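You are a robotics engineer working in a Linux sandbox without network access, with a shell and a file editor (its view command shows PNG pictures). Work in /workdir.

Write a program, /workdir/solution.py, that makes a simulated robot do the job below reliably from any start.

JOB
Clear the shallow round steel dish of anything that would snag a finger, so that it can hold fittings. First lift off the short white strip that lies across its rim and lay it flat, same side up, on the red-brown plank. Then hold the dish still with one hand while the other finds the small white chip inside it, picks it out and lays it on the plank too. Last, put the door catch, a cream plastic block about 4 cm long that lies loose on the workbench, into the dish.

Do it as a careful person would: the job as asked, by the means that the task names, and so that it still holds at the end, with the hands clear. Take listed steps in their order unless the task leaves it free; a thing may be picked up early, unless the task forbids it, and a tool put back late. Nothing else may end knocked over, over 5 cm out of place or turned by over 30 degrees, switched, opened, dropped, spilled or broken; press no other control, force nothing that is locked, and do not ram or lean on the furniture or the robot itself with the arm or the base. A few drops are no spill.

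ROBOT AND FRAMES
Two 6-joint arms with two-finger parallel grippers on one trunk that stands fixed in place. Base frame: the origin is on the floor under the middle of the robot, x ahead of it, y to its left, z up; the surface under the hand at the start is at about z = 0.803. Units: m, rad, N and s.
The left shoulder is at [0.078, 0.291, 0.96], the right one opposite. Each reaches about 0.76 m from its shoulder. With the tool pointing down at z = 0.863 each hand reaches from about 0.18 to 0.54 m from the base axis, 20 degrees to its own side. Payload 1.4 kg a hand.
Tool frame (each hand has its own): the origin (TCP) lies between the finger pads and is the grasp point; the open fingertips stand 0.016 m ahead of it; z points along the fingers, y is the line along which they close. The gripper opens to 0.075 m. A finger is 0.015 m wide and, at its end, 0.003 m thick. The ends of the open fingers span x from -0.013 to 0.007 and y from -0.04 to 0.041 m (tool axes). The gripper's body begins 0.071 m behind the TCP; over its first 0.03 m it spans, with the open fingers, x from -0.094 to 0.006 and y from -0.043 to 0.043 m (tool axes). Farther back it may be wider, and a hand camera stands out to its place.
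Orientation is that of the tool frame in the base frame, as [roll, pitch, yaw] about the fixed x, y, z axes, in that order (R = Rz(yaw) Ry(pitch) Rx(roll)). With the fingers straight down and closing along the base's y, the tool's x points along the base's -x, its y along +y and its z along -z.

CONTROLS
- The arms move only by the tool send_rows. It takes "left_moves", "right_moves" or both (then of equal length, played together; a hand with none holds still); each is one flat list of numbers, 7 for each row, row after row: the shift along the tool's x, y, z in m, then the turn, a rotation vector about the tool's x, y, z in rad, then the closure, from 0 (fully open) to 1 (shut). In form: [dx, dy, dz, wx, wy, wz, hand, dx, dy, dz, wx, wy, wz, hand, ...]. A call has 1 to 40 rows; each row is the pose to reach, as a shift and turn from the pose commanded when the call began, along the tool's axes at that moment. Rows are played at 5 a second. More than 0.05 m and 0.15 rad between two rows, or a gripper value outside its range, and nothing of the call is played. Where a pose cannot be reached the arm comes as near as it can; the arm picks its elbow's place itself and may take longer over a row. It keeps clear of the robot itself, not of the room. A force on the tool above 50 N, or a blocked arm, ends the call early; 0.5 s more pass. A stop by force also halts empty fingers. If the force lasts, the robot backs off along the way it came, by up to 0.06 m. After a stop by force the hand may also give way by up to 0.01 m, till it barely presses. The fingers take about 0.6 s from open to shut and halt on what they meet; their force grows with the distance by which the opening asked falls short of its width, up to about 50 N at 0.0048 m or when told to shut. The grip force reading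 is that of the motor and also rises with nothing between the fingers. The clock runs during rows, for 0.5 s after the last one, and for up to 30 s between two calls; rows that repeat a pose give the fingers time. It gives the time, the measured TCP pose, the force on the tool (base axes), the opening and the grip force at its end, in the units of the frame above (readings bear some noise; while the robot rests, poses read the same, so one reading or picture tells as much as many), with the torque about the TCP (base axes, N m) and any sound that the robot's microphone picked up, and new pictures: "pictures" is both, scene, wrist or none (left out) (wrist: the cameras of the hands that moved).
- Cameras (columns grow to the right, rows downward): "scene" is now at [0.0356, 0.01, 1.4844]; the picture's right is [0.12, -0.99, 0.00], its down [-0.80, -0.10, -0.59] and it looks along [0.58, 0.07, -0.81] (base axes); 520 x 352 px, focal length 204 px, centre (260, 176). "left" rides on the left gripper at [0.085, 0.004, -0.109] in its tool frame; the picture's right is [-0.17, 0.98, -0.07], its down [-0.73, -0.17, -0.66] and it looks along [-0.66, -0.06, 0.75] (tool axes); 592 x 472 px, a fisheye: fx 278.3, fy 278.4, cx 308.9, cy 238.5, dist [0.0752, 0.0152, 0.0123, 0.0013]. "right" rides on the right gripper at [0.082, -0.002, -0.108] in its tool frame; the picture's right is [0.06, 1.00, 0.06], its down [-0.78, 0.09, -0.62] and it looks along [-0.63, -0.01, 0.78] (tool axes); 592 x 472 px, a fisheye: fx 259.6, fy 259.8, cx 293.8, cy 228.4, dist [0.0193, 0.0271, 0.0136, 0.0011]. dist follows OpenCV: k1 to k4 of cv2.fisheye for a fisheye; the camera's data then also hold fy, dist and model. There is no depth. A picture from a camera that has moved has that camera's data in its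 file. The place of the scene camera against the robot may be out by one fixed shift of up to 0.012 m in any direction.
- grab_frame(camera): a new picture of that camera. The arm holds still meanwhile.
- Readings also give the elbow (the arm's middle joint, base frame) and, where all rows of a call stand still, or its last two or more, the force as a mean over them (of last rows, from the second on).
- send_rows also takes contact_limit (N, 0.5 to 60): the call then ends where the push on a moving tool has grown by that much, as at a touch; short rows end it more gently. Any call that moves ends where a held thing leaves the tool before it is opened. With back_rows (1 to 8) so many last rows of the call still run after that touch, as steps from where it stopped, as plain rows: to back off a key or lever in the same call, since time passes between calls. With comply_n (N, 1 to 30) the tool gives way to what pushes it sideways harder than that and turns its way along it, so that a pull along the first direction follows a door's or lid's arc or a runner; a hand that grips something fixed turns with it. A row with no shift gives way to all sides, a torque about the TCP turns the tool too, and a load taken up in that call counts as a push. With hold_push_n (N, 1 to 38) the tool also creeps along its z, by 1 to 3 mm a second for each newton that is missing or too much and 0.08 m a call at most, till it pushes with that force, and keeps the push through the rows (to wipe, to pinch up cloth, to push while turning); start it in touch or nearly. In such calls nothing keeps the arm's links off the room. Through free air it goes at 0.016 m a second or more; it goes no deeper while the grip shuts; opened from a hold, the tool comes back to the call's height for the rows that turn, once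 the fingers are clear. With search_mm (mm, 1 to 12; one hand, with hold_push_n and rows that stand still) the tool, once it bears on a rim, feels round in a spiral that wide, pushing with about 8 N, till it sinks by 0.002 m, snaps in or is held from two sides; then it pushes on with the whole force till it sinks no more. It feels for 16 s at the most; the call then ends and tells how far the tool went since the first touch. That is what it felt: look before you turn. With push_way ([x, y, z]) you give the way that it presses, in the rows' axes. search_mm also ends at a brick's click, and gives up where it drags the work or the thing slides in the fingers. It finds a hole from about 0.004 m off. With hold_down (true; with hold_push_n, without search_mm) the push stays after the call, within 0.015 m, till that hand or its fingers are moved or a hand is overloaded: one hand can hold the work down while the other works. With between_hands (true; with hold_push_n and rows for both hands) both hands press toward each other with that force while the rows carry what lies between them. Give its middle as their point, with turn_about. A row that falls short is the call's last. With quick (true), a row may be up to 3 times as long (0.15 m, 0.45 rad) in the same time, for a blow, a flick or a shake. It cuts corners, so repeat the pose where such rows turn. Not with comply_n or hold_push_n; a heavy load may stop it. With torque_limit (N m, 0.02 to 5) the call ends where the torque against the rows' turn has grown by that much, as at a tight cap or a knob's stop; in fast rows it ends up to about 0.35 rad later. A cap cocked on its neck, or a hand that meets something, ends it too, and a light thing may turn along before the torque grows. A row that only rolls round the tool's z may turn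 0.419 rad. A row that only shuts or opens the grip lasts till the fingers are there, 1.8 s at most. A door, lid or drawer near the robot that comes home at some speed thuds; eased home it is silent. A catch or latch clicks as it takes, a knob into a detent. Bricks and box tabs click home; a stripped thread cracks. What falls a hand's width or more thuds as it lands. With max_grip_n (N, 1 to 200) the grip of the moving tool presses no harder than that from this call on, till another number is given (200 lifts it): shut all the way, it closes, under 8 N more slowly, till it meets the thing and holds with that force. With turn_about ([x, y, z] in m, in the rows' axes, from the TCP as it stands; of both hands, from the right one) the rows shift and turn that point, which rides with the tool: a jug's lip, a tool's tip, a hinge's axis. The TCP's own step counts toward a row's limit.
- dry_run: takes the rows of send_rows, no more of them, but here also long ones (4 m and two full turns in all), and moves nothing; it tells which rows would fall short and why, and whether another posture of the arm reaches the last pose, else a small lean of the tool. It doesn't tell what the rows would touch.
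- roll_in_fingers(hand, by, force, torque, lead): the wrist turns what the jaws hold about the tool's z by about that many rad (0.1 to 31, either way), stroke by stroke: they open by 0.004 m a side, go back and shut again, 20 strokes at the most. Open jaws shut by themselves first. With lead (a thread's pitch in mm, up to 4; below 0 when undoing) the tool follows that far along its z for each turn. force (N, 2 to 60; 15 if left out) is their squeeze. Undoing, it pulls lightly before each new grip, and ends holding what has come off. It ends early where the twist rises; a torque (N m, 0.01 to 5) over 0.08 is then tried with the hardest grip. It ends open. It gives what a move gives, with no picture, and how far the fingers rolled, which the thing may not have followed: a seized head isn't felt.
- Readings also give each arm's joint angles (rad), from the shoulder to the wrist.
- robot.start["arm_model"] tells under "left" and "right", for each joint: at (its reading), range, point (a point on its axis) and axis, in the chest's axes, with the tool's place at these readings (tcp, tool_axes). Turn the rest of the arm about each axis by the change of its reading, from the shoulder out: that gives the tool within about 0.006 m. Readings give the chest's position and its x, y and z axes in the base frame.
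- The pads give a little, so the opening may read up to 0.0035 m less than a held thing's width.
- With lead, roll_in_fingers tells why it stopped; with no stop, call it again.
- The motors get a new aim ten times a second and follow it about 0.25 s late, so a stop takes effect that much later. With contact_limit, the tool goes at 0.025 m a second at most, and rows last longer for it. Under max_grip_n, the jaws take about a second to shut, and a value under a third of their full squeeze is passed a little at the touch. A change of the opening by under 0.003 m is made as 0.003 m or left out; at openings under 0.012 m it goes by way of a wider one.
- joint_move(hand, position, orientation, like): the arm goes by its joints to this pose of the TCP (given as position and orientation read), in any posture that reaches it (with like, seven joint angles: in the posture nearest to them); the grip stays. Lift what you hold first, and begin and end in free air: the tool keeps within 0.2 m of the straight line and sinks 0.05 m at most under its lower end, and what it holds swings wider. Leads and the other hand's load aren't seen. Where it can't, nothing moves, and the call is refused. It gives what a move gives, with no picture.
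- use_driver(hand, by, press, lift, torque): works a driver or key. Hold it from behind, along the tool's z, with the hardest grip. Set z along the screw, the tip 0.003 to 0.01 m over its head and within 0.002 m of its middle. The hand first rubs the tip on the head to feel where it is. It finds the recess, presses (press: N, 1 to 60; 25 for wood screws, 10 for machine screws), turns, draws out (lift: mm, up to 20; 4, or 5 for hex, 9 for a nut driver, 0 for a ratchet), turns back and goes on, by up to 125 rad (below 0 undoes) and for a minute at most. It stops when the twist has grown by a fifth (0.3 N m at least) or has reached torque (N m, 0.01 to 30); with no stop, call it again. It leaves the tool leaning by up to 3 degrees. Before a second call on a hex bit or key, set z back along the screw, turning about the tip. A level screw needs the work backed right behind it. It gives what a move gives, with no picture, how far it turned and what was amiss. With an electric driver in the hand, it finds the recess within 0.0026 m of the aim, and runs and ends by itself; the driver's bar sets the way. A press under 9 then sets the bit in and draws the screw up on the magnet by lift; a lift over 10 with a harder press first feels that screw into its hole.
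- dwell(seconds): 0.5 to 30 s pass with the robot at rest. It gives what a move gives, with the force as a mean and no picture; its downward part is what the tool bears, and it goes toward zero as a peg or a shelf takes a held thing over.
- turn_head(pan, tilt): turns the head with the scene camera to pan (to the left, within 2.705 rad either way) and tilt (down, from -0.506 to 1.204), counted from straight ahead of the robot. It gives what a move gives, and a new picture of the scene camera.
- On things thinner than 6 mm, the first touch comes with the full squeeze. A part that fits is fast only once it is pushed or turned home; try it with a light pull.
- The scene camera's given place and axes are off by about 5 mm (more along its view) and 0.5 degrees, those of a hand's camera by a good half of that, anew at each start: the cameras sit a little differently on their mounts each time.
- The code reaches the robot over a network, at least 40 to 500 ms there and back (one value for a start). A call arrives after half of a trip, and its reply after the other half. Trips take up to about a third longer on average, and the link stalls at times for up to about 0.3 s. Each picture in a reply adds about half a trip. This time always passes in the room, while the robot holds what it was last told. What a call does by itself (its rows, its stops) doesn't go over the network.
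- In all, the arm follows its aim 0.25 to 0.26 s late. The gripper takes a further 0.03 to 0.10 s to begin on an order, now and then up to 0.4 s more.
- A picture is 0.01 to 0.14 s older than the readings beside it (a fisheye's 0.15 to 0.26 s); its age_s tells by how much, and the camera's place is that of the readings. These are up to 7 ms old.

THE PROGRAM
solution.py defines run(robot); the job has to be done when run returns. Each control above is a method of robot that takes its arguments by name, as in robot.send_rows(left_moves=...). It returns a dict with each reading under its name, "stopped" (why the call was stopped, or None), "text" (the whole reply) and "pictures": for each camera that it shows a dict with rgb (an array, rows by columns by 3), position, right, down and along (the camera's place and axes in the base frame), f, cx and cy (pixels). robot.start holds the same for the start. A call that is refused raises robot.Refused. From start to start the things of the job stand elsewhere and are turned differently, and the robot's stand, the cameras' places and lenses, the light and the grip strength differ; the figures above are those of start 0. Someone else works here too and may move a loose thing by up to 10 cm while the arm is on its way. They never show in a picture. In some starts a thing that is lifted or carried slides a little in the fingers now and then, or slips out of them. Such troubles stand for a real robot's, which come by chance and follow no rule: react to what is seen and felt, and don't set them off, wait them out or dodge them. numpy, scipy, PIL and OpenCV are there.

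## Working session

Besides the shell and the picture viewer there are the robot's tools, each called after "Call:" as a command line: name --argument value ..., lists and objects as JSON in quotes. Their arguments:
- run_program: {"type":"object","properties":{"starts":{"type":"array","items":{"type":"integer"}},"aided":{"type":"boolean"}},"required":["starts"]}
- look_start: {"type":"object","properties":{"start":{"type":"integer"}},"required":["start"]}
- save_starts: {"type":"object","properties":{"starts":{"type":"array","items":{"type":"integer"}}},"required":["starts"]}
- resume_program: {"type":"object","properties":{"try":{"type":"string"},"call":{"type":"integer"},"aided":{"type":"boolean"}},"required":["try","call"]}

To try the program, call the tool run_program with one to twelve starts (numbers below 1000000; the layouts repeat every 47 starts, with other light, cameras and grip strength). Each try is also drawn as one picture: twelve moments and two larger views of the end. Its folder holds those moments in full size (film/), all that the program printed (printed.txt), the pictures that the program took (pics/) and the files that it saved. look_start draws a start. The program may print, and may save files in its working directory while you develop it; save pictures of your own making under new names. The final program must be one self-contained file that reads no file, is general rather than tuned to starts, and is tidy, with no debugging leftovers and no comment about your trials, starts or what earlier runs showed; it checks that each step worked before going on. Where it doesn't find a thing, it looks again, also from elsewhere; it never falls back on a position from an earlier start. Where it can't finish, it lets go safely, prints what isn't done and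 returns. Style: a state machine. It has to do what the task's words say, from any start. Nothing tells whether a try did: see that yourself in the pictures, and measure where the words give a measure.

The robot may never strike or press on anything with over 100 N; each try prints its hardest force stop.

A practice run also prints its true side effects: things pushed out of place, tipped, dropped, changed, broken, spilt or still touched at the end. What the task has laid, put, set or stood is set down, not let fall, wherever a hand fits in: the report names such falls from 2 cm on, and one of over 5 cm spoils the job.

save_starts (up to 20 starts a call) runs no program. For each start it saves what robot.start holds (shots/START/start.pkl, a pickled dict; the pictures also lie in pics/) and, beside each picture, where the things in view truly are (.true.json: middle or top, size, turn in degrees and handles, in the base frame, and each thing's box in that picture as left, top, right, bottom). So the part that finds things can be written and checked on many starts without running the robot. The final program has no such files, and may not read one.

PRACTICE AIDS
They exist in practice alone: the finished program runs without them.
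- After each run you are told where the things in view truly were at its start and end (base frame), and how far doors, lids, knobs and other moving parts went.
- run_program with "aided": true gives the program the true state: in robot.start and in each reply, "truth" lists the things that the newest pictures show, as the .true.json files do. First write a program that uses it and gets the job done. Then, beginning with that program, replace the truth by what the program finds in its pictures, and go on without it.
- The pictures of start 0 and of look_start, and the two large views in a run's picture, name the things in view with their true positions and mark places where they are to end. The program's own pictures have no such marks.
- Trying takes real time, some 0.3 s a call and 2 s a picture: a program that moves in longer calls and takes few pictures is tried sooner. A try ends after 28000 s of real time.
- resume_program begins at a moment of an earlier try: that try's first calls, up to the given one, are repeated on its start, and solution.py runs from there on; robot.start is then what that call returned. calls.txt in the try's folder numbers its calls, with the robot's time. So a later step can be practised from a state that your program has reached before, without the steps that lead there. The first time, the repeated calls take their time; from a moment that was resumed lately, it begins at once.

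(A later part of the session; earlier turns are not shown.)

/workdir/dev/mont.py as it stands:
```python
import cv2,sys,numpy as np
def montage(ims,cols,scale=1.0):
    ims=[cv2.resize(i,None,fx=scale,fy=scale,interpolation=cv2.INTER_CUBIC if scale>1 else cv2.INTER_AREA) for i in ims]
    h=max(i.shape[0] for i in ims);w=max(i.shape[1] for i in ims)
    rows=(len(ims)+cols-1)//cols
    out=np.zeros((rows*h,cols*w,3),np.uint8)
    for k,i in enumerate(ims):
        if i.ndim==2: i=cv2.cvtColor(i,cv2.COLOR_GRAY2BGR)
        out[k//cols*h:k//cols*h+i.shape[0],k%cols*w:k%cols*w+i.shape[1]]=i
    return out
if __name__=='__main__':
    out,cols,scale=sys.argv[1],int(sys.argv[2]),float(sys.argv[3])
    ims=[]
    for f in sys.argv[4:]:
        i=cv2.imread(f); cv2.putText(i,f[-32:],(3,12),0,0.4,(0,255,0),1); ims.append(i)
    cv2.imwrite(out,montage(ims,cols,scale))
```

Call:
run_program --starts '[0]' --aided true

```text
start 0: the program ran to its end; ended at 185 s after 80 calls; force stops 0; side effects: none; picture: runs/004_start0/film.png
truly, at the start (base frame, m): short trim strip middle [0.495, 0.116, 0.843], turned 96.0 degrees; hardwood plank middle [0.529, -0.198, 0.812], turned 44.0 degrees; steel parts dish middle [0.495, 0.116, 0.821], turned 96.0 degrees; plastic chip middle [0.497, 0.092, 0.808], turned 96.0 degrees; door catch middle [0.461, 0.243, 0.813], turned -176.0 degrees; screw tub middle [0.509, -0.526, 0.845], turned 56.0 degrees; yellow duster middle [0.522, -0.714, 0.804], its own corners [[0.677, -0.825, 0.804], [0.635, -0.569, 0.804], [0.375, -0.608, 0.804], [0.417, -0.864, 0.804]], 100% lying open; hand brush middle [0.753, -0.61, 0.842], turned 106.0 degrees
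truly, at the end (base frame, m): short trim strip middle [0.495, 0.116, 0.843], turned 96.0 degrees; hardwood plank middle [0.529, -0.198, 0.812], turned 44.0 degrees; steel parts dish middle [0.495, 0.116, 0.821], turned 96.0 degrees; plastic chip middle [0.497, 0.092, 0.808], turned 96.0 degrees; door catch middle [0.461, 0.243, 0.813], turned -176.0 degrees; screw tub middle [0.509, -0.526, 0.845], turned 56.0 degrees
  0.1 -0.2] F [2.0, -1.2, 1.2]  w 0.0 ['stopped in row 13 (left hand): the force on the tool changed'] 134.9
59 left [0.33 0.05 0.82] err [ 0.8 -1.6  0.2] [-0.6  0.5 -0.2] F [-1.7, 1.9, 0.6] [-0.9, 1.08, 0.43] w 0.0 [] 136.5
60 left [0.33  0.05  0.817] err [ 1.6 -2.   2.8] [-0.7  0.2 -0.2] F [0.0, -0.7, 1.5] [0.25, -0.22, 1.5] w 0.0 [] 138.0
61 left [0.33  0.05  0.814] err [ 1.7 -2.2  5.5] [-0.7  0.2 -0.2] F [-0.5, 0.3, 2.9] [-0.87, 0.82, 2.47] w 0.0 [] 139.5
62 left [0.33 0.05 0.93] err [ 0.2  0.2 -7.3] [ 0.3  1.3 -0.2] F [1.3, -1.0, -1.7] [1.61, -1.05, -1.81] w 0.0 [] 141.6
63 left [ 0.4  -0.05  0.93] err [-0.4  1.8  3.9] [-0.4  0.6  0.4] F [-2.8, 3.6, -0.7]  w 0.0 [] 143.4
64 left [ 0.4  -0.05  0.86] err [ 1.3 -0.2  5. ] [-0.8  0.1  0.4] F [0.6, -0.4, 1.3] [1.35, -1.54, 1.45] w 0.0 [] 145.1
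65 left [ 0.4  -0.05  0.79] err [ 1.3 -1.  35.7] [-0.6  0.2  0.4] F [-4.2, 5.0, 0.5]  w 0.0 ['stopped in row 15 (left hand): the force on the tool changed'] 148.8
66 left [ 0.4   -0.05   0.826] err [ 1.3 -0.1  1.7] [-0.3  0.3  0.2] F [-1.1, 1.2, 0.2] [-1.91, 2.13, 0.34] w 0.0 [] 150.4
67 left [ 0.4   -0.05   0.823] err [ 2.1 -1.1  4.4] [-0.6  0.1  0.2] F [-1.7, 1.3, 0.7] [-1.42, 1.59, 1.28] w 0.0 [] 151.8
68 left [ 0.4  -0.05  0.82] err [ 3.  -2.1  6.4] [-0.8 -0.1  0.2] F [0.6, 0.2, 1.7] [0.35, -0.18, 1.91] w 0.0 [] 153.4
69 left [ 0.4  -0.05  0.93] err [ 1.   1.4 -9.7] [0.4 1.1 0.1] F [-1.6, 1.2, -2.0] [-0.94, 1.31, -2.36] w 0.0 [] 155.2
unreachable [0.55 0.   0.93]
unreachable [0.55 0.   0.86]
unreachable [0.55 0.   0.79]
70 left [ 0.4  -0.05  0.93] err [ 1.   1.4 -9.7] [0.4 1.1 0.1] F [-0.4, 1.2, -2.3] [-0.58, 0.81, -2.3] w 0.0 [] 156.7
71 left [ 0.4   -0.05   0.927] err [ 1.1  1.3 -6.7] [0.4 1.  0.2] F [0.1, -0.2, -0.7] [0.73, -0.27, -0.77] w 0.0 [] 158.2
72 left [ 0.4   -0.05   0.924] err [ 1.6  0.4 -4.6] [0.2 0.8 0.1] F [3.3, -2.6, 1.4] [3.16, -2.81, 0.95] w 0.0 [] 159.7
unreachable [0.55 0.   0.93]
73 left [0.2 0.5 1. ] err [ 3.7  0.6 -2.7] [-0.1  0.6  0. ] F [1.6, 2.8, 1.5]  w 0.0749 [] 164.6
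74 right [ 0.4  -0.12  0.92] err [ 1.7 -4.  -2.3] [-0.   0.1 -0.1] F [-4.9, -2.9, -0.5]  w 0.0304 [] 168.5
75 left [0.36 0.08 1.  ] err [ 2.6  0.8 -4.5] [0.  1.  0.4] F [2.8, -1.4, 1.0] [3.47, -1.05, 1.31] w 0.0749 [] 173.7
76 right [ 0.4  -0.12  0.92] err [ 2.6 -5.2 -7.7] [-0.5  0.6 -1. ] F [0.8, -0.2, -0.9]  w 0.0304 [] 177.9
78 right [ 0.4  -0.12  0.92] err [ 1.7 -1.5 -7.7] [-0.6  0.8  0.4] F [5.3, 3.2, 0.8]  w 0.0304 [] 184.6
```

```bash
cd /workdir && d=$(ls -d runs/*start0 | tail -1); echo $d; grep . $d/printed.txt | cut -c1-200; ls $d/pics | grep png | tr '\n' ' '
```

```text
runs/004_start0
1 left [0.292 0.159 1.   ] err [ 1.  -0.1 -1.4] [0.2 0.4 0.1] F [5.0, -3.0, 2.1]  w 0.0749 [] 1.2
2 right [ 0.398 -0.301  1.   ] err [-1.1 -0.1 -1.1] [0. 0. 0.] F [-4.3, -0.6, -2.1]  w 0.0749 [] 3.1
3 left [0.2 0.5 1. ] err [ 0.9  0.  -1.8] [-0.3  0.4  0.1] F [2.2, 2.0, 2.2]  w 0.0749 [] 6.9
4 right [ 0.2 -0.5  1. ] err [ 0.  -1.2 -0.1] [ 0.1  0.3 -0.1] F [2.9, -2.6, 2.3]  w 0.0749 [] 9.8
6 right [ 0.35 -0.3   1.  ] err [-0.6  0.3  0.4] [ 0.1 -0.3 -0.1] F [-0.4, -1.3, -0.6] [-2.68, -0.23, -1.48] w 0.0749 [] 14.2
7 right [ 0.35 -0.3   0.93] err [0.3 0.4 4.1] [ 0.1 -0.7 -0.1] F [1.2, -0.3, 1.5] [1.12, -0.3, 1.91] w 0.0749 [] 15.9
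8 right [ 0.45 -0.3   0.93] err [0.  0.3 1.6] [ 0.1 -0.7 -0.1] F [-6.0, -0.3, -1.3] [-6.71, -0.22, -2.33] w 0.0749 [] 18.2
9 right [ 0.45 -0.15  0.93] err [-0.4  1.5  3.4] [ 0.6 -0.4  0.1] F [-3.2, -1.6, -0.8] [-5.32, -2.12, -1.18] w 0.0749 [] 20.4
10 right [ 0.45 -0.15  0.93] err [-0.4 -0.2 -0.4] [ 0.2  0.1 -0.5] F [-1.0, -0.8, -0.6] [-3.01, -1.33, -0.95] w 0.0749 [] 23.1
11 right [ 0.45 -0.15  0.93] err [ 0.2 -1.2 -4.8] [-0.4  0.7 -0.5] F [3.2, 1.6, 0.7] [4.56, 2.11, 0.36] w 0.0749 [] 25.8
unreachable [ 0.45 -0.05  0.92]
12 right [ 0.45 -0.05  0.96] err [-1.4 -3.   2.1] [0.  0.1 0. ] F [-3.6, -3.6, -2.0] [-3.38, -3.02, -1.46] w 0.0749 [] 29.4
13 right [0.48 0.05 0.95] err [ 0.1 -3.3  3. ] [-0.1  0.  -0.4] F [-5.8, -5.4, -2.2] [-9.02, -7.67, -3.28] w 0.0749 [] 31.3
14 right [0.48 0.05 0.9 ] err [ 0.1 -1.7 -4.1] [-0.6  0.5 -0.5] F [4.6, 3.8, 1.7] [5.6, 4.25, 1.26] w 0.0749 [] 33.1
15 right [0.55 0.05 0.92] err [-2.3  0.   3.9] [-0.2 -0.1  0.4] F [-4.0, -3.1, -0.6] [-5.1, -3.47, -0.91] w 0.0749 [] 34.8
16 right [ 0.35 -0.1   0.92] err [ 0.1  0.2 -3.7] [-0.4  0.1  0.7] F [4.1, 4.1, -0.7] [6.25, 4.42, 0.57] w 0.0749 [] 37.7
17 right [ 0.35 -0.1   0.95] err [-0.6  1.2 -2.6] [-0.1  0.6  0.4] F [3.1, 2.1, 0.3] [3.69, 2.52, 0.69] w 0.0749 [] 41.5
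unreachable [ 0.35 -0.1   0.95]
18 right [ 0.35 -0.1   0.95] err [ 0.2  0.4 -2.6] [-0.5  0.2 -0.1] F [3.7, 1.5, 0.6] [3.44, 2.21, 0.57] w 0.0749 [] 44.2
19 right [ 0.35 -0.3   0.93] err [ 1.9  2.3 -2.6] [0.3 0.  0. ] F [4.0, 0.6, -0.8] [5.02, 0.41, 0.37] w 0.0749 [] 46.8
20 right [ 0.35 -0.3   0.93] err [ 1.8  2.2 -2.7] [ 0.1  0.1 -0. ] F [2.6, 0.2, -0.7] [2.38, 0.24, 0.08] w 0.038 [] 48.5
21 right [ 0.35 -0.3   0.93] err [ 1.8  1.8 -2.7] [ 0.2  0.1 -0. ] F [2.0, 1.1, -0.1] [2.41, 0.92, 0.04] w 0.0 [] 50.3
22 right [ 0.33 -0.05  0.93] err [-0.2  0.3  2. ] [ 0.4 -0.2  0.2] F [-0.9, -1.8, -0.3]  w 0.0 [] 53.0
23 right [ 0.33 -0.05  0.86] err [0.  1.3 5.3] [ 0.5 -0.5  0.1] F [-0.2, 0.2, 0.9] [0.06, -0.03, 1.9] w 0.0 [] 54.7
24 right [ 0.33 -0.05  0.79] err [-0.4  2.7 30.7] [ 0.5 -0.4  0.2] F [-2.9, -2.3, 1.2]  w 0.0 ['stopped in row 13 (right hand): the force on the tool change'] 58.1
25 right [ 0.33  -0.05   0.821] err [-0.2  1.8  0.4] [ 0.4 -0.2  0.1] F [-1.7, -1.6, -0.2] [-2.0, -1.31, 0.17] w 0.0 [] 59.7
26 right [ 0.33  -0.05   0.818] err [0.  1.9 3.2] [ 0.4 -0.2  0. ] F [-1.3, -1.0, -0.2] [-1.46, -1.21, 1.18] w 0.0 [] 61.1
27 right [ 0.33  -0.05   0.815] err [0.3 1.9 5.9] [ 0.4 -0.3  0. ] F [-1.8, -0.9, 1.9] [-1.61, -1.13, 2.37] w 0.0 [] 62.7
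28 right [ 0.33 -0.05  0.93] err [-1.2 -0.5 -6.7] [-0.6  0.8  0.2] F [-0.3, -1.0, -2.8] [-0.78, -0.75, -1.96] w 0.0 [] 64.7
29 right [0.4  0.05 0.93] err [-0.3 -1.5  2.9] [ 0.2  0.2 -0.5] F [-2.7, -4.1, 0.5]  w 0.0 [] 66.6
30 right [0.4  0.05 0.86] err [1.4 1.3 7.6] [ 0.7 -0.4 -0.4] F [0.6, 0.5, 2.3] [0.23, -0.08, 1.84] w 0.0 [] 68.2
31 right [0.4  0.05 0.79] err [ 1.   0.6 35.2] [ 0.3 -0.2 -0.2] F [-3.5, -2.5, 0.5]  w 0.0 ['stopped in row 15 (right hand): the force on the tool change'] 72.1
32 right [0.4   0.05  0.825] err [0.7 0.9 0.2] [ 0.3 -0.2 -0.1] F [-0.3, 0.5, 0.2] [-0.73, -0.76, 0.66] w 0.0 [] 73.7
33 right [0.4   0.05  0.822] err [0.8 0.8 3. ] [ 0.3 -0.2 -0.1] F [-1.2, -0.2, 1.7] [-1.0, -1.09, 1.47] w 0.0 [] 75.1
34 right [0.4   0.05  0.819] err [0.8 0.8 5.9] [ 0.3 -0.2 -0.1] F [-1.4, -0.3, 1.9] [-0.35, -0.07, 2.03] w 0.0 [] 76.7
35 right [0.4  0.05 0.93] err [-0.4 -1.6 -8.8] [-0.5  0.6 -0.2] F [-0.6, -0.6, -0.9] [-0.83, -1.75, -1.99] w 0.0 [] 78.5
unreachable [ 0.55 -0.    0.93]
unreachable [ 0.55 -0.    0.86]
unreachable [ 0.55 -0.    0.79]
36 right [0.4  0.05 0.93] err [-0.4 -1.6 -8.8] [-0.5  0.6 -0.2] F [-0.5, -0.5, -1.3] [-0.31, -0.91, -2.15] w 0.0 [] 80.0
37 right [0.4   0.05  0.927] err [-0.1 -1.3 -5.8] [-0.4  0.6 -0.2] F [3.3, 2.5, 0.0] [3.17, 2.88, 0.5] w 0.0 [] 81.5
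38 right [0.4   0.05  0.924] err [ 0.5 -1.  -4.3] [-0.3  0.5 -0.2] F [3.6, 4.0, 0.2] [4.97, 4.32, 1.64] w 0.0 [] 83.0
unreachable [ 0.55 -0.    0.93]
39 right [ 0.2 -0.5  1. ] err [ 1.4 -2.  -1.9] [-0.2  0.2 -0.2] F [2.0, -2.3, 1.5]  w 0.0749 [] 87.9
40 left [0.35 0.3  1.  ] err [-0.4  0.2 -1.8] [-0.4  0.4 -0.1] F [-3.7, 0.1, -1.2] [-5.22, -0.09, -2.9] w 0.0749 [] 90.9
41 left [0.35 0.3  0.93] err [1.7 0.  1.6] [-0.4  0.  -0.1] F [0.7, 0.4, 1.8] [0.54, 0.47, 2.16] w 0.0749 [] 92.7
42 left [0.45 0.3  0.93] err [ 0.6  0.  -1. ] [-0.4  0.  -0. ] F [-6.0, 0.4, -1.6] [-7.12, 0.23, -1.91] w 0.0749 [] 95.0
43 left [0.45 0.15 0.93] err [ 0.3 -1.1  1.5] [-0.7  0.1 -0.2] F [-6.5, 2.7, -0.4] [-8.42, 2.35, -2.33] w 0.0749 [] 97.1
44 left [0.45 0.15 0.93] err [ 0.3  0.  -1.9] [-0.3  0.7  0.5] F [-4.1, 2.5, -2.5] [-6.44, 2.89, -2.68] w 0.0749 [] 99.9
45 left [0.45 0.15 0.93] err [ 0.9  1.  -6.9] [-0.   1.2  0.5] F [5.5, -2.3, 1.5] [8.27, -3.3, 1.62] w 0.0749 [] 102.6
unreachable [0.45 0.05 0.92]
46 left [0.45 0.05 0.96] err [-0.1  1.1  1.1] [-0.4  0.5 -0.3] F [-5.3, 4.1, -2.8] [-4.61, 3.35, -1.84] w 0.0749 [] 106.2
47 left [ 0.48 -0.05  0.95] err [0.6 2.6 2.5] [-0.5  0.4  0.4] F [-6.8, 4.7, -2.4] [-8.49, 7.14, -2.78] w 0.0749 [] 108.1
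48 left [ 0.48 -0.05  0.9 ] err [ 0.8  1.1 -7.4] [0.2 1.2 0.4] F [5.6, -4.5, 1.3] [7.0, -5.8, 0.77] w 0.0749 [] 109.8
49 left [ 0.55 -0.05  0.92] err [-0.4 -0.7  2.5] [-0.4  0.3 -0.4] F [-2.2, 0.6, 0.1] [-2.85, 1.81, -0.13] w 0.0749 [] 111.6
50 left [0.35 0.1  0.92] err [ 1.9 -2.1 -5.8] [-0.2  0.7 -0.6] F [4.1, -3.5, -0.1] [6.11, -4.3, 0.55] w 0.0749 [] 114.5
51 left [0.35 0.1  0.95] err [ 0.3 -1.1 -4.2] [-0.2  1.2 -0.3] F [3.2, -2.4, 1.3] [3.92, -2.7, 1.05] w 0.0749 [] 118.2
unreachable [0.35 0.1  0.95]
52 left [0.35 0.1  0.95] err [ 2.1 -1.1 -3.2] [0.3 0.9 0.2] F [3.6, -2.3, 1.6] [3.73, -2.19, 0.99] w 0.0749 [] 121.1
53 left [0.35 0.3  0.93] err [ 3.3 -2.2 -4.4] [-0.7  0.7 -0. ] F [3.7, 0.1, -1.0] [4.45, -0.13, 0.56] w 0.0749 [] 123.6
54 left [0.35 0.3  0.93] err [ 3.3 -1.7 -4.4] [-0.5  0.8 -0. ] F [1.4, 0.0, -1.3] [2.45, -0.24, 0.04] w 0.038 [] 125.4
55 left [0.35 0.3  0.93] err [ 2.6 -1.7 -4.4] [-0.5  0.6 -0. ] F [3.6, -1.0, 1.5] [3.94, -0.3, 0.56] w 0.0 [] 127.1
56 left [0.33 0.05 0.93] err [0.1 1.  0.9] [-0.7  0.3 -0.3] F [-4.0, 3.9, -2.7]  w 0.0 [] 129.8
57 left [0.33 0.05 0.86] err [ 1.5 -1.6  4.3] [-0.8  0.1 -0.2] F [-1.2, 1.1, 1.7] [-1.26, 1.01, 1.81] w 0.0 [] 131.5
58 left [0.33 0.05 0.79] err [ 2.1 -2.4 29.9] [-0.8  0.1 -0.2] F [2.0, -1.2, 1.2]  w 0.0 ['stopped in row 13 (left hand): the force on the tool changed'] 134.9
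59 left [0.33 0.05 0.82] err [ 0.8 -1.6  0.2] [-0.6  0.5 -0.2] F [-1.7, 1.9, 0.6] [-0.9, 1.08, 0.43] w 0.0 [] 136.5
60 left [0.33  0.05  0.817] err [ 1.6 -2.   2.8] [-0.7  0.2 -0.2] F [0.0, -0.7, 1.5] [0.25, -0.22, 1.5] w 0.0 [] 138.0
61 left [0.33  0.05  0.814] err [ 1.7 -2.2  5.5] [-0.7  0.2 -0.2] F [-0.5, 0.3, 2.9] [-0.87, 0.82, 2.47] w 0.0 [] 139.5
62 left [0.33 0.05 0.93] err [ 0.2  0.2 -7.3] [ 0.3  1.3 -0.2] F [1.3, -1.0, -1.7] [1.61, -1.05, -1.81] w 0.0 [] 141.6
63 left [ 0.4  -0.05  0.93] err [-0.4  1.8  3.9] [-0.4  0.6  0.4] F [-2.8, 3.6, -0.7]  w 0.0 [] 143.4
64 left [ 0.4  -0.05  0.86] err [ 1.3 -0.2  5. ] [-0.8  0.1  0.4] F [0.6, -0.4, 1.3] [1.35, -1.54, 1.45] w 0.0 [] 145.1
65 left [ 0.4  -0.05  0.79] err [ 1.3 -1.  35.7] [-0.6  0.2  0.4] F [-4.2, 5.0, 0.5]  w 0.0 ['stopped in row 15 (left hand): the force on the tool changed'] 148.8
66 left [ 0.4   -0.05   0.826] err [ 1.3 -0.1  1.7] [-0.3  0.3  0.2] F [-1.1, 1.2, 0.2] [-1.91, 2.13, 0.34] w 0.0 [] 150.4
67 left [ 0.4   -0.05   0.823] err [ 2.1 -1.1  4.4] [-0.6  0.1  0.2] F [-1.7, 1.3, 0.7] [-1.42, 1.59, 1.28] w 0.0 [] 151.8
68 left [ 0.4  -0.05  0.82] err [ 3.  -2.1  6.4] [-0.8 -0.1  0.2] F [0.6, 0.2, 1.7] [0.35, -0.18, 1.91] w 0.0 [] 153.4
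69 left [ 0.4  -0.05  0.93] err [ 1.   1.4 -9.7] [0.4 1.1 0.1] F [-1.6, 1.2, -2.0] [-0.94, 1.31, -2.36] w 0.0 [] 155.2
unreachable [0.55 0.   0.93]
unreachable [0.55 0.   0.86]
unreachable [0.55 0.   0.79]
70 left [ 0.4  -0.05  0.93] err [ 1.   1.4 -9.7] [0.4 1.1 0.1] F [-0.4, 1.2, -2.3] [-0.58, 0.81, -2.3] w 0.0 [] 156.7
71 left [ 0.4   -0.05   0.927] err [ 1.1  1.3 -6.7] [0.4 1.  0.2] F [0.1, -0.2, -0.7] [0.73, -0.27, -0.77] w 0.0 [] 158.2
72 left [ 0.4   -0.05   0.924] err [ 1.6  0.4 -4.6] [0.2 0.8 0.1] F [3.3, -2.6, 1.4] [3.16, -2.81, 0.95] w 0.0 [] 159.7
unreachable [0.55 0.   0.93]
73 left [0.2 0.5 1. ] err [ 3.7  0.6 -2.7] [-0.1  0.6  0. ] F [1.6, 2.8, 1.5]  w 0.0749 [] 164.6
74 right [ 0.4  -0.12  0.92] err [ 1.7 -4.  -2.3] [-0.   0.1 -0.1] F [-4.9, -2.9, -0.5]  w 0.0304 [] 168.5
75 left [0.36 0.08 1.  ] err [ 2.6  0.8 -4.5] [0.  1.  0.4] F [2.8, -1.4, 1.0] [3.47, -1.05, 1.31] w 0.0749 [] 173.7
76 right [ 0.4  -0.12  0.92] err [ 2.6 -5.2 -7.7] [-0.5  0.6 -1. ] F [0.8, -0.2, -0.9]  w 0.0304 [] 177.9
78 right [ 0.4  -0.12  0.92] err [ 1.7 -1.5 -7.7] [-0.6  0.8  0.4] F [5.3, 3.2, 0.8]  w 0.0304 [] 184.6
000_left.png 000_right.png 000_scene.png 006_scene.png 007_right.png 008_right.png 009_right.png 011_right.png 012_right.png 013_right.png 015_right.png 016_right.png 018_right.png 019_right.png 020_right.png 022_right.png 023_right.png 025_right.png 026_right.png 027_right.png 030_right.png 031_right.png 031_scene.png 033_right.png 038_right.png 039_right.png 039_scene.png 041_right.png 046_right.png 050_left.png 051_left.png 052_left.png 054_left.png 055_left.png 056_left.png 058_left.png 059_left.png 061_left.png 062_left.png 063_left.png 065_left.png 066_left.png 068_left.png 069_left.png 070_left.png 073_left.png 074_left.png 074_scene.png 076_left.png 081_left.png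 082_left.png 082_scene.png 084_left.png 089_left.png 094_left.png 094_scene.png 096_left.png 099_left.png 100_scene.png 
```

```bash
cd /workdir && P=runs/004_start0/pics; python3 dev/mont.py view/a.png 3 1.1 $P/{094_left,096_left,099_left,016_right,018_right,019_right,027_right,033_right,006_scene}.png
```

```text
(no output)
```

View /workdir/view/a.png

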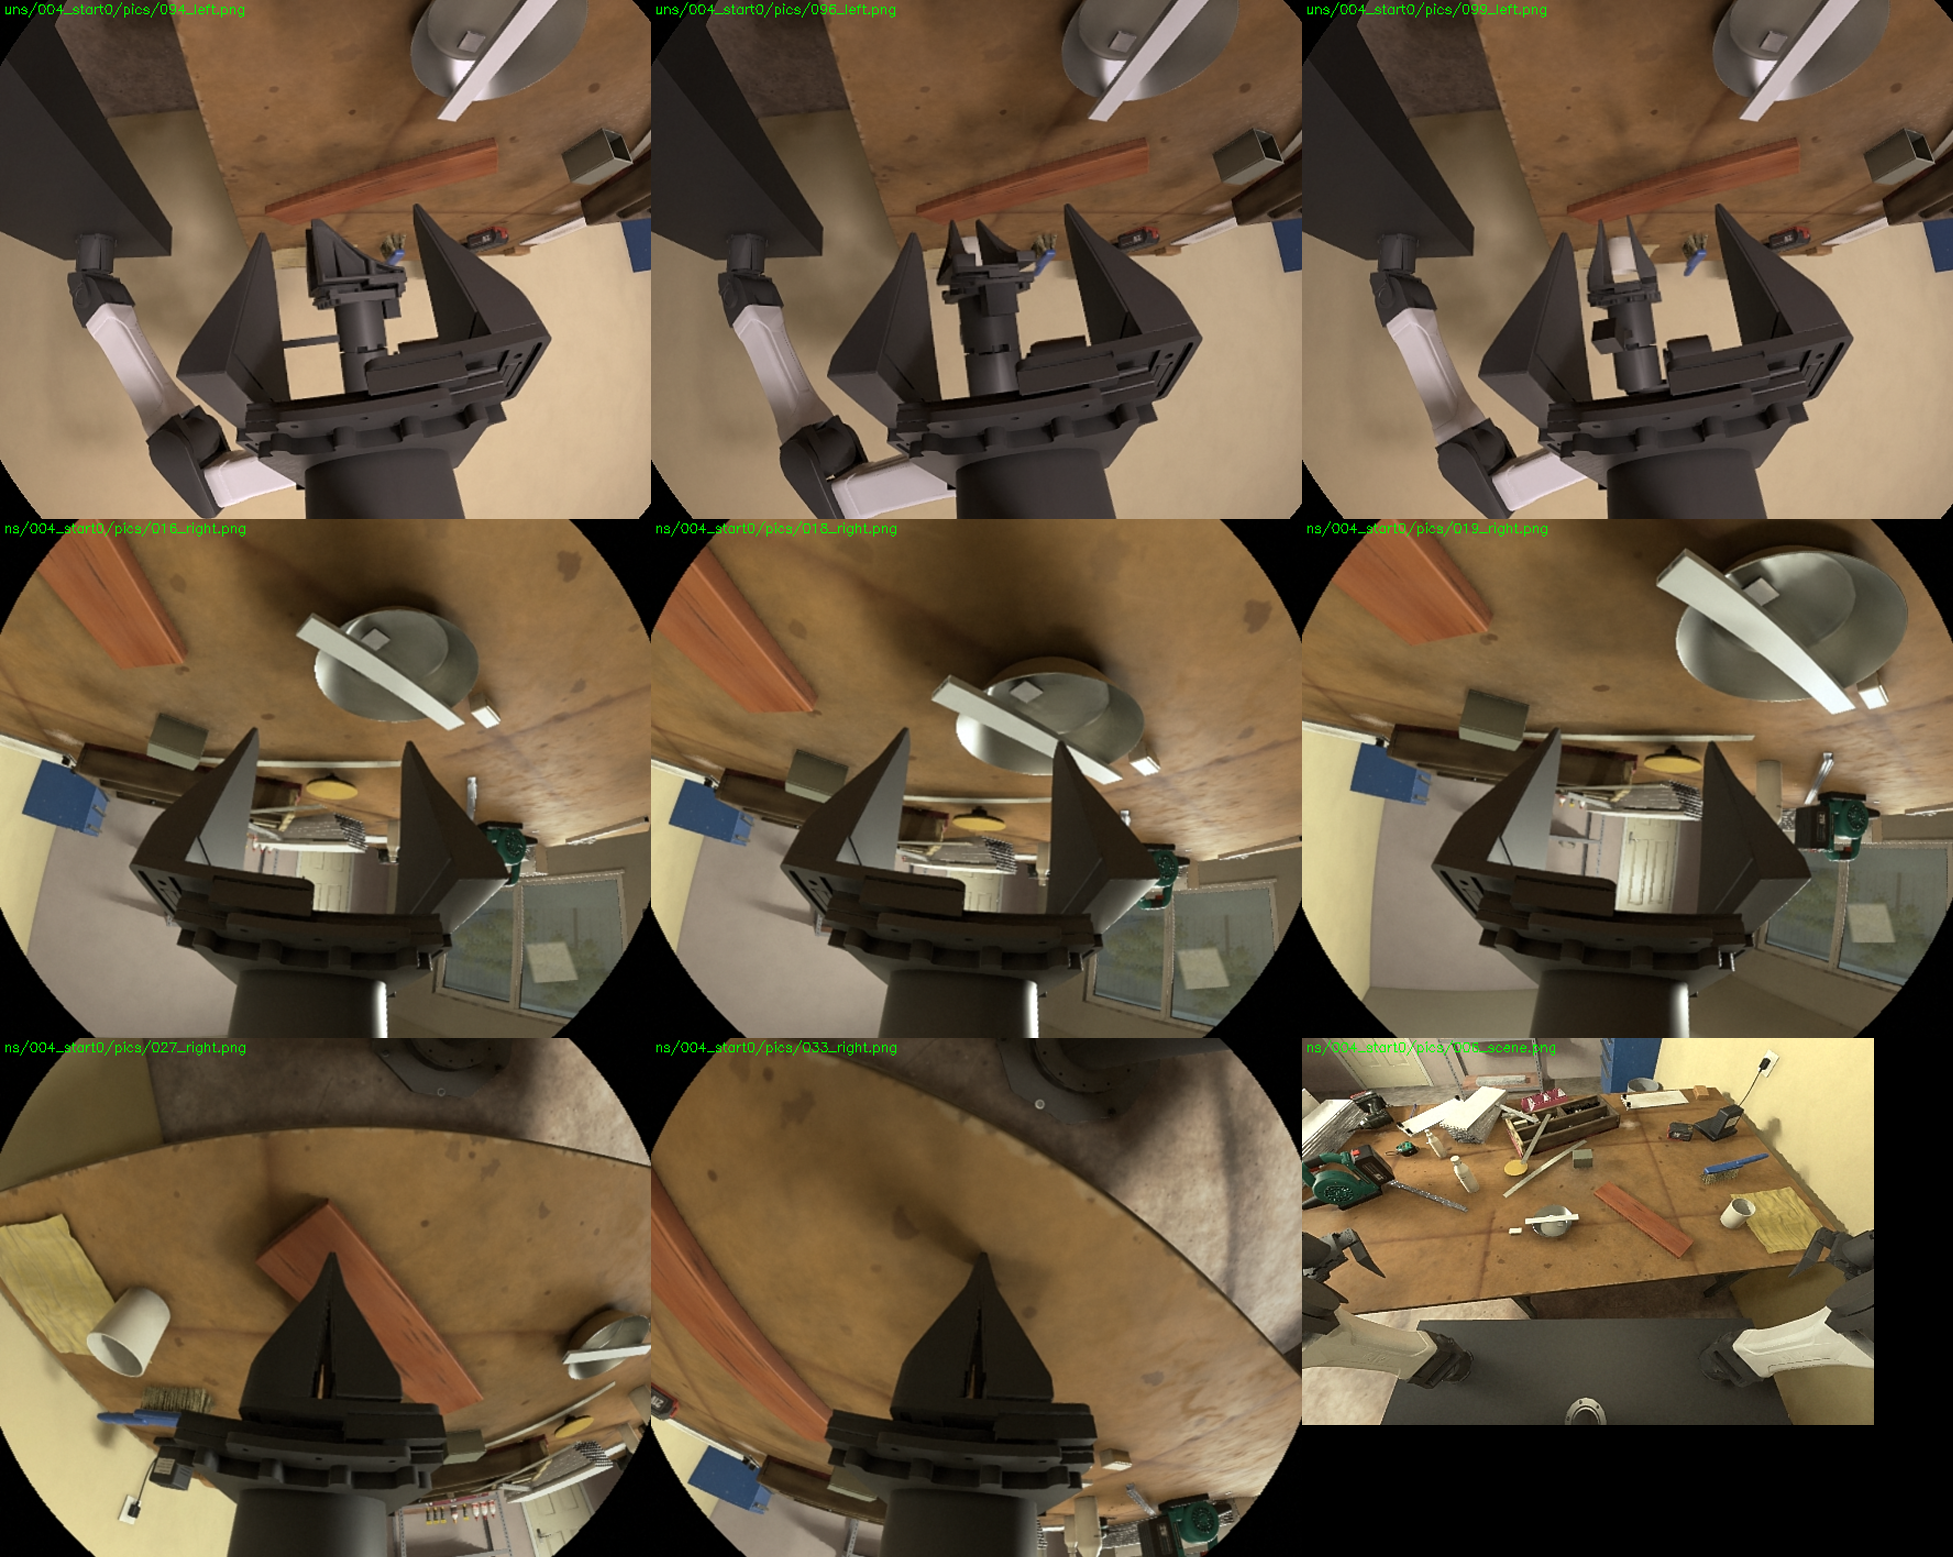

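```bash
cd /workdir && cat > dev/cam.py <<'E'
import numpy as np, cv2
class View:
    def __init__(s,pic):
        s.rgb=np.ascontiguousarray(pic['rgb']); s.p=np.array(pic['position'],float)
        u,_,v=np.linalg.svd(np.array([pic['right'],pic['down'],pic['along']],float).T); s.R=u@v
        s.f=np.array([pic['f'],pic.get('fy',pic['f'])]); s.c=np.array([pic['cx'],pic['cy']])
        s.k=np.array(pic['dist']) if pic.get('model')=='fisheye' else None
    def bend(s,t):
        t2=t*t;k=s.k
        return t*(1+t2*(k[0]+t2*(k[1]+t2*(k[2]+t2*k[3]))))
    def pixel(s,X):
        if s.k is None: return X[...,:2]/np.maximum(X[...,2:],1e-3)*s.f+s.c
        r=np.hypot(X[...,0],X[...,1])+1e-12
        return X[...,:2]*(s.bend(np.arctan2(r,X[...,2]))/r)[...,None]*s.f+s.c
    def project(s,P): return s.pixel((np.asarray(P)-s.p)@s.R)
    def bearing(s,uv):
        m=(np.asarray(uv,float)-s.c)/s.f
        if s.k is None:
            d=np.concatenate([m,np.ones_like(m[...,:1])],-1); return d/np.linalg.norm(d,axis=-1,keepdims=True)
        r=np.linalg.norm(m,axis=-1)+1e-12
        tt=np.linspace(0,1.7,600);t=np.interp(r,s.bend(tt),tt)
        return np.concatenate([m*(np.sin(t)/r)[...,None],np.cos(t)[...,None]],-1)
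    def on_plane(s,uv,z):
        d=s.bearing(uv)@s.R.T
        return s.p+d*((z-s.p[2])/d[...,2])[...,None]
    def ortho(s,x0,x1,y0,y1,z,res,img=None):
        xs=np.arange(x1,x0,-res);ys=np.arange(y1,y0,-res)
        P=np.stack(np.broadcast_arrays(xs[:,None],ys[None,:],z),-1)
        uv=s.project(P).astype(np.float32)
        return cv2.remap(s.rgb if img is None else img,uv[...,0],uv[...,1],cv2.INTER_LINEAR)
E
cat > dev/t2.py <<'E'
import sys;sys.path.insert(0,'dev')
from kin import *;from cam import *;from mont import montage
import pickle
L=pickle.load(open('runs/004_start0/log.pkl','rb'))
ims=[]
for i,c in [(5,'scene'),(6,'right'),(12,'right'),(13,'right'),(18,'right'),(40,'left'),(46,'left'),(52,'left')]:
    v=View(L[i][2]['pictures'][c])
    o=v.ortho(0.15,0.8,-0.5,0.45,0.803,0.002)[...,::-1].copy()
    for x in np.arange(0.2,0.8,0.1): o[int((0.8-x)/0.002),::4]=255
    for y in np.arange(-0.4,0.45,0.1): o[::4,int((0.45-y)/0.002)]=255
    ims.append(o)
cv2.imwrite('view/a.png',montage(ims,4))
E
python3 dev/t2.py
```

```text
(no output)
```

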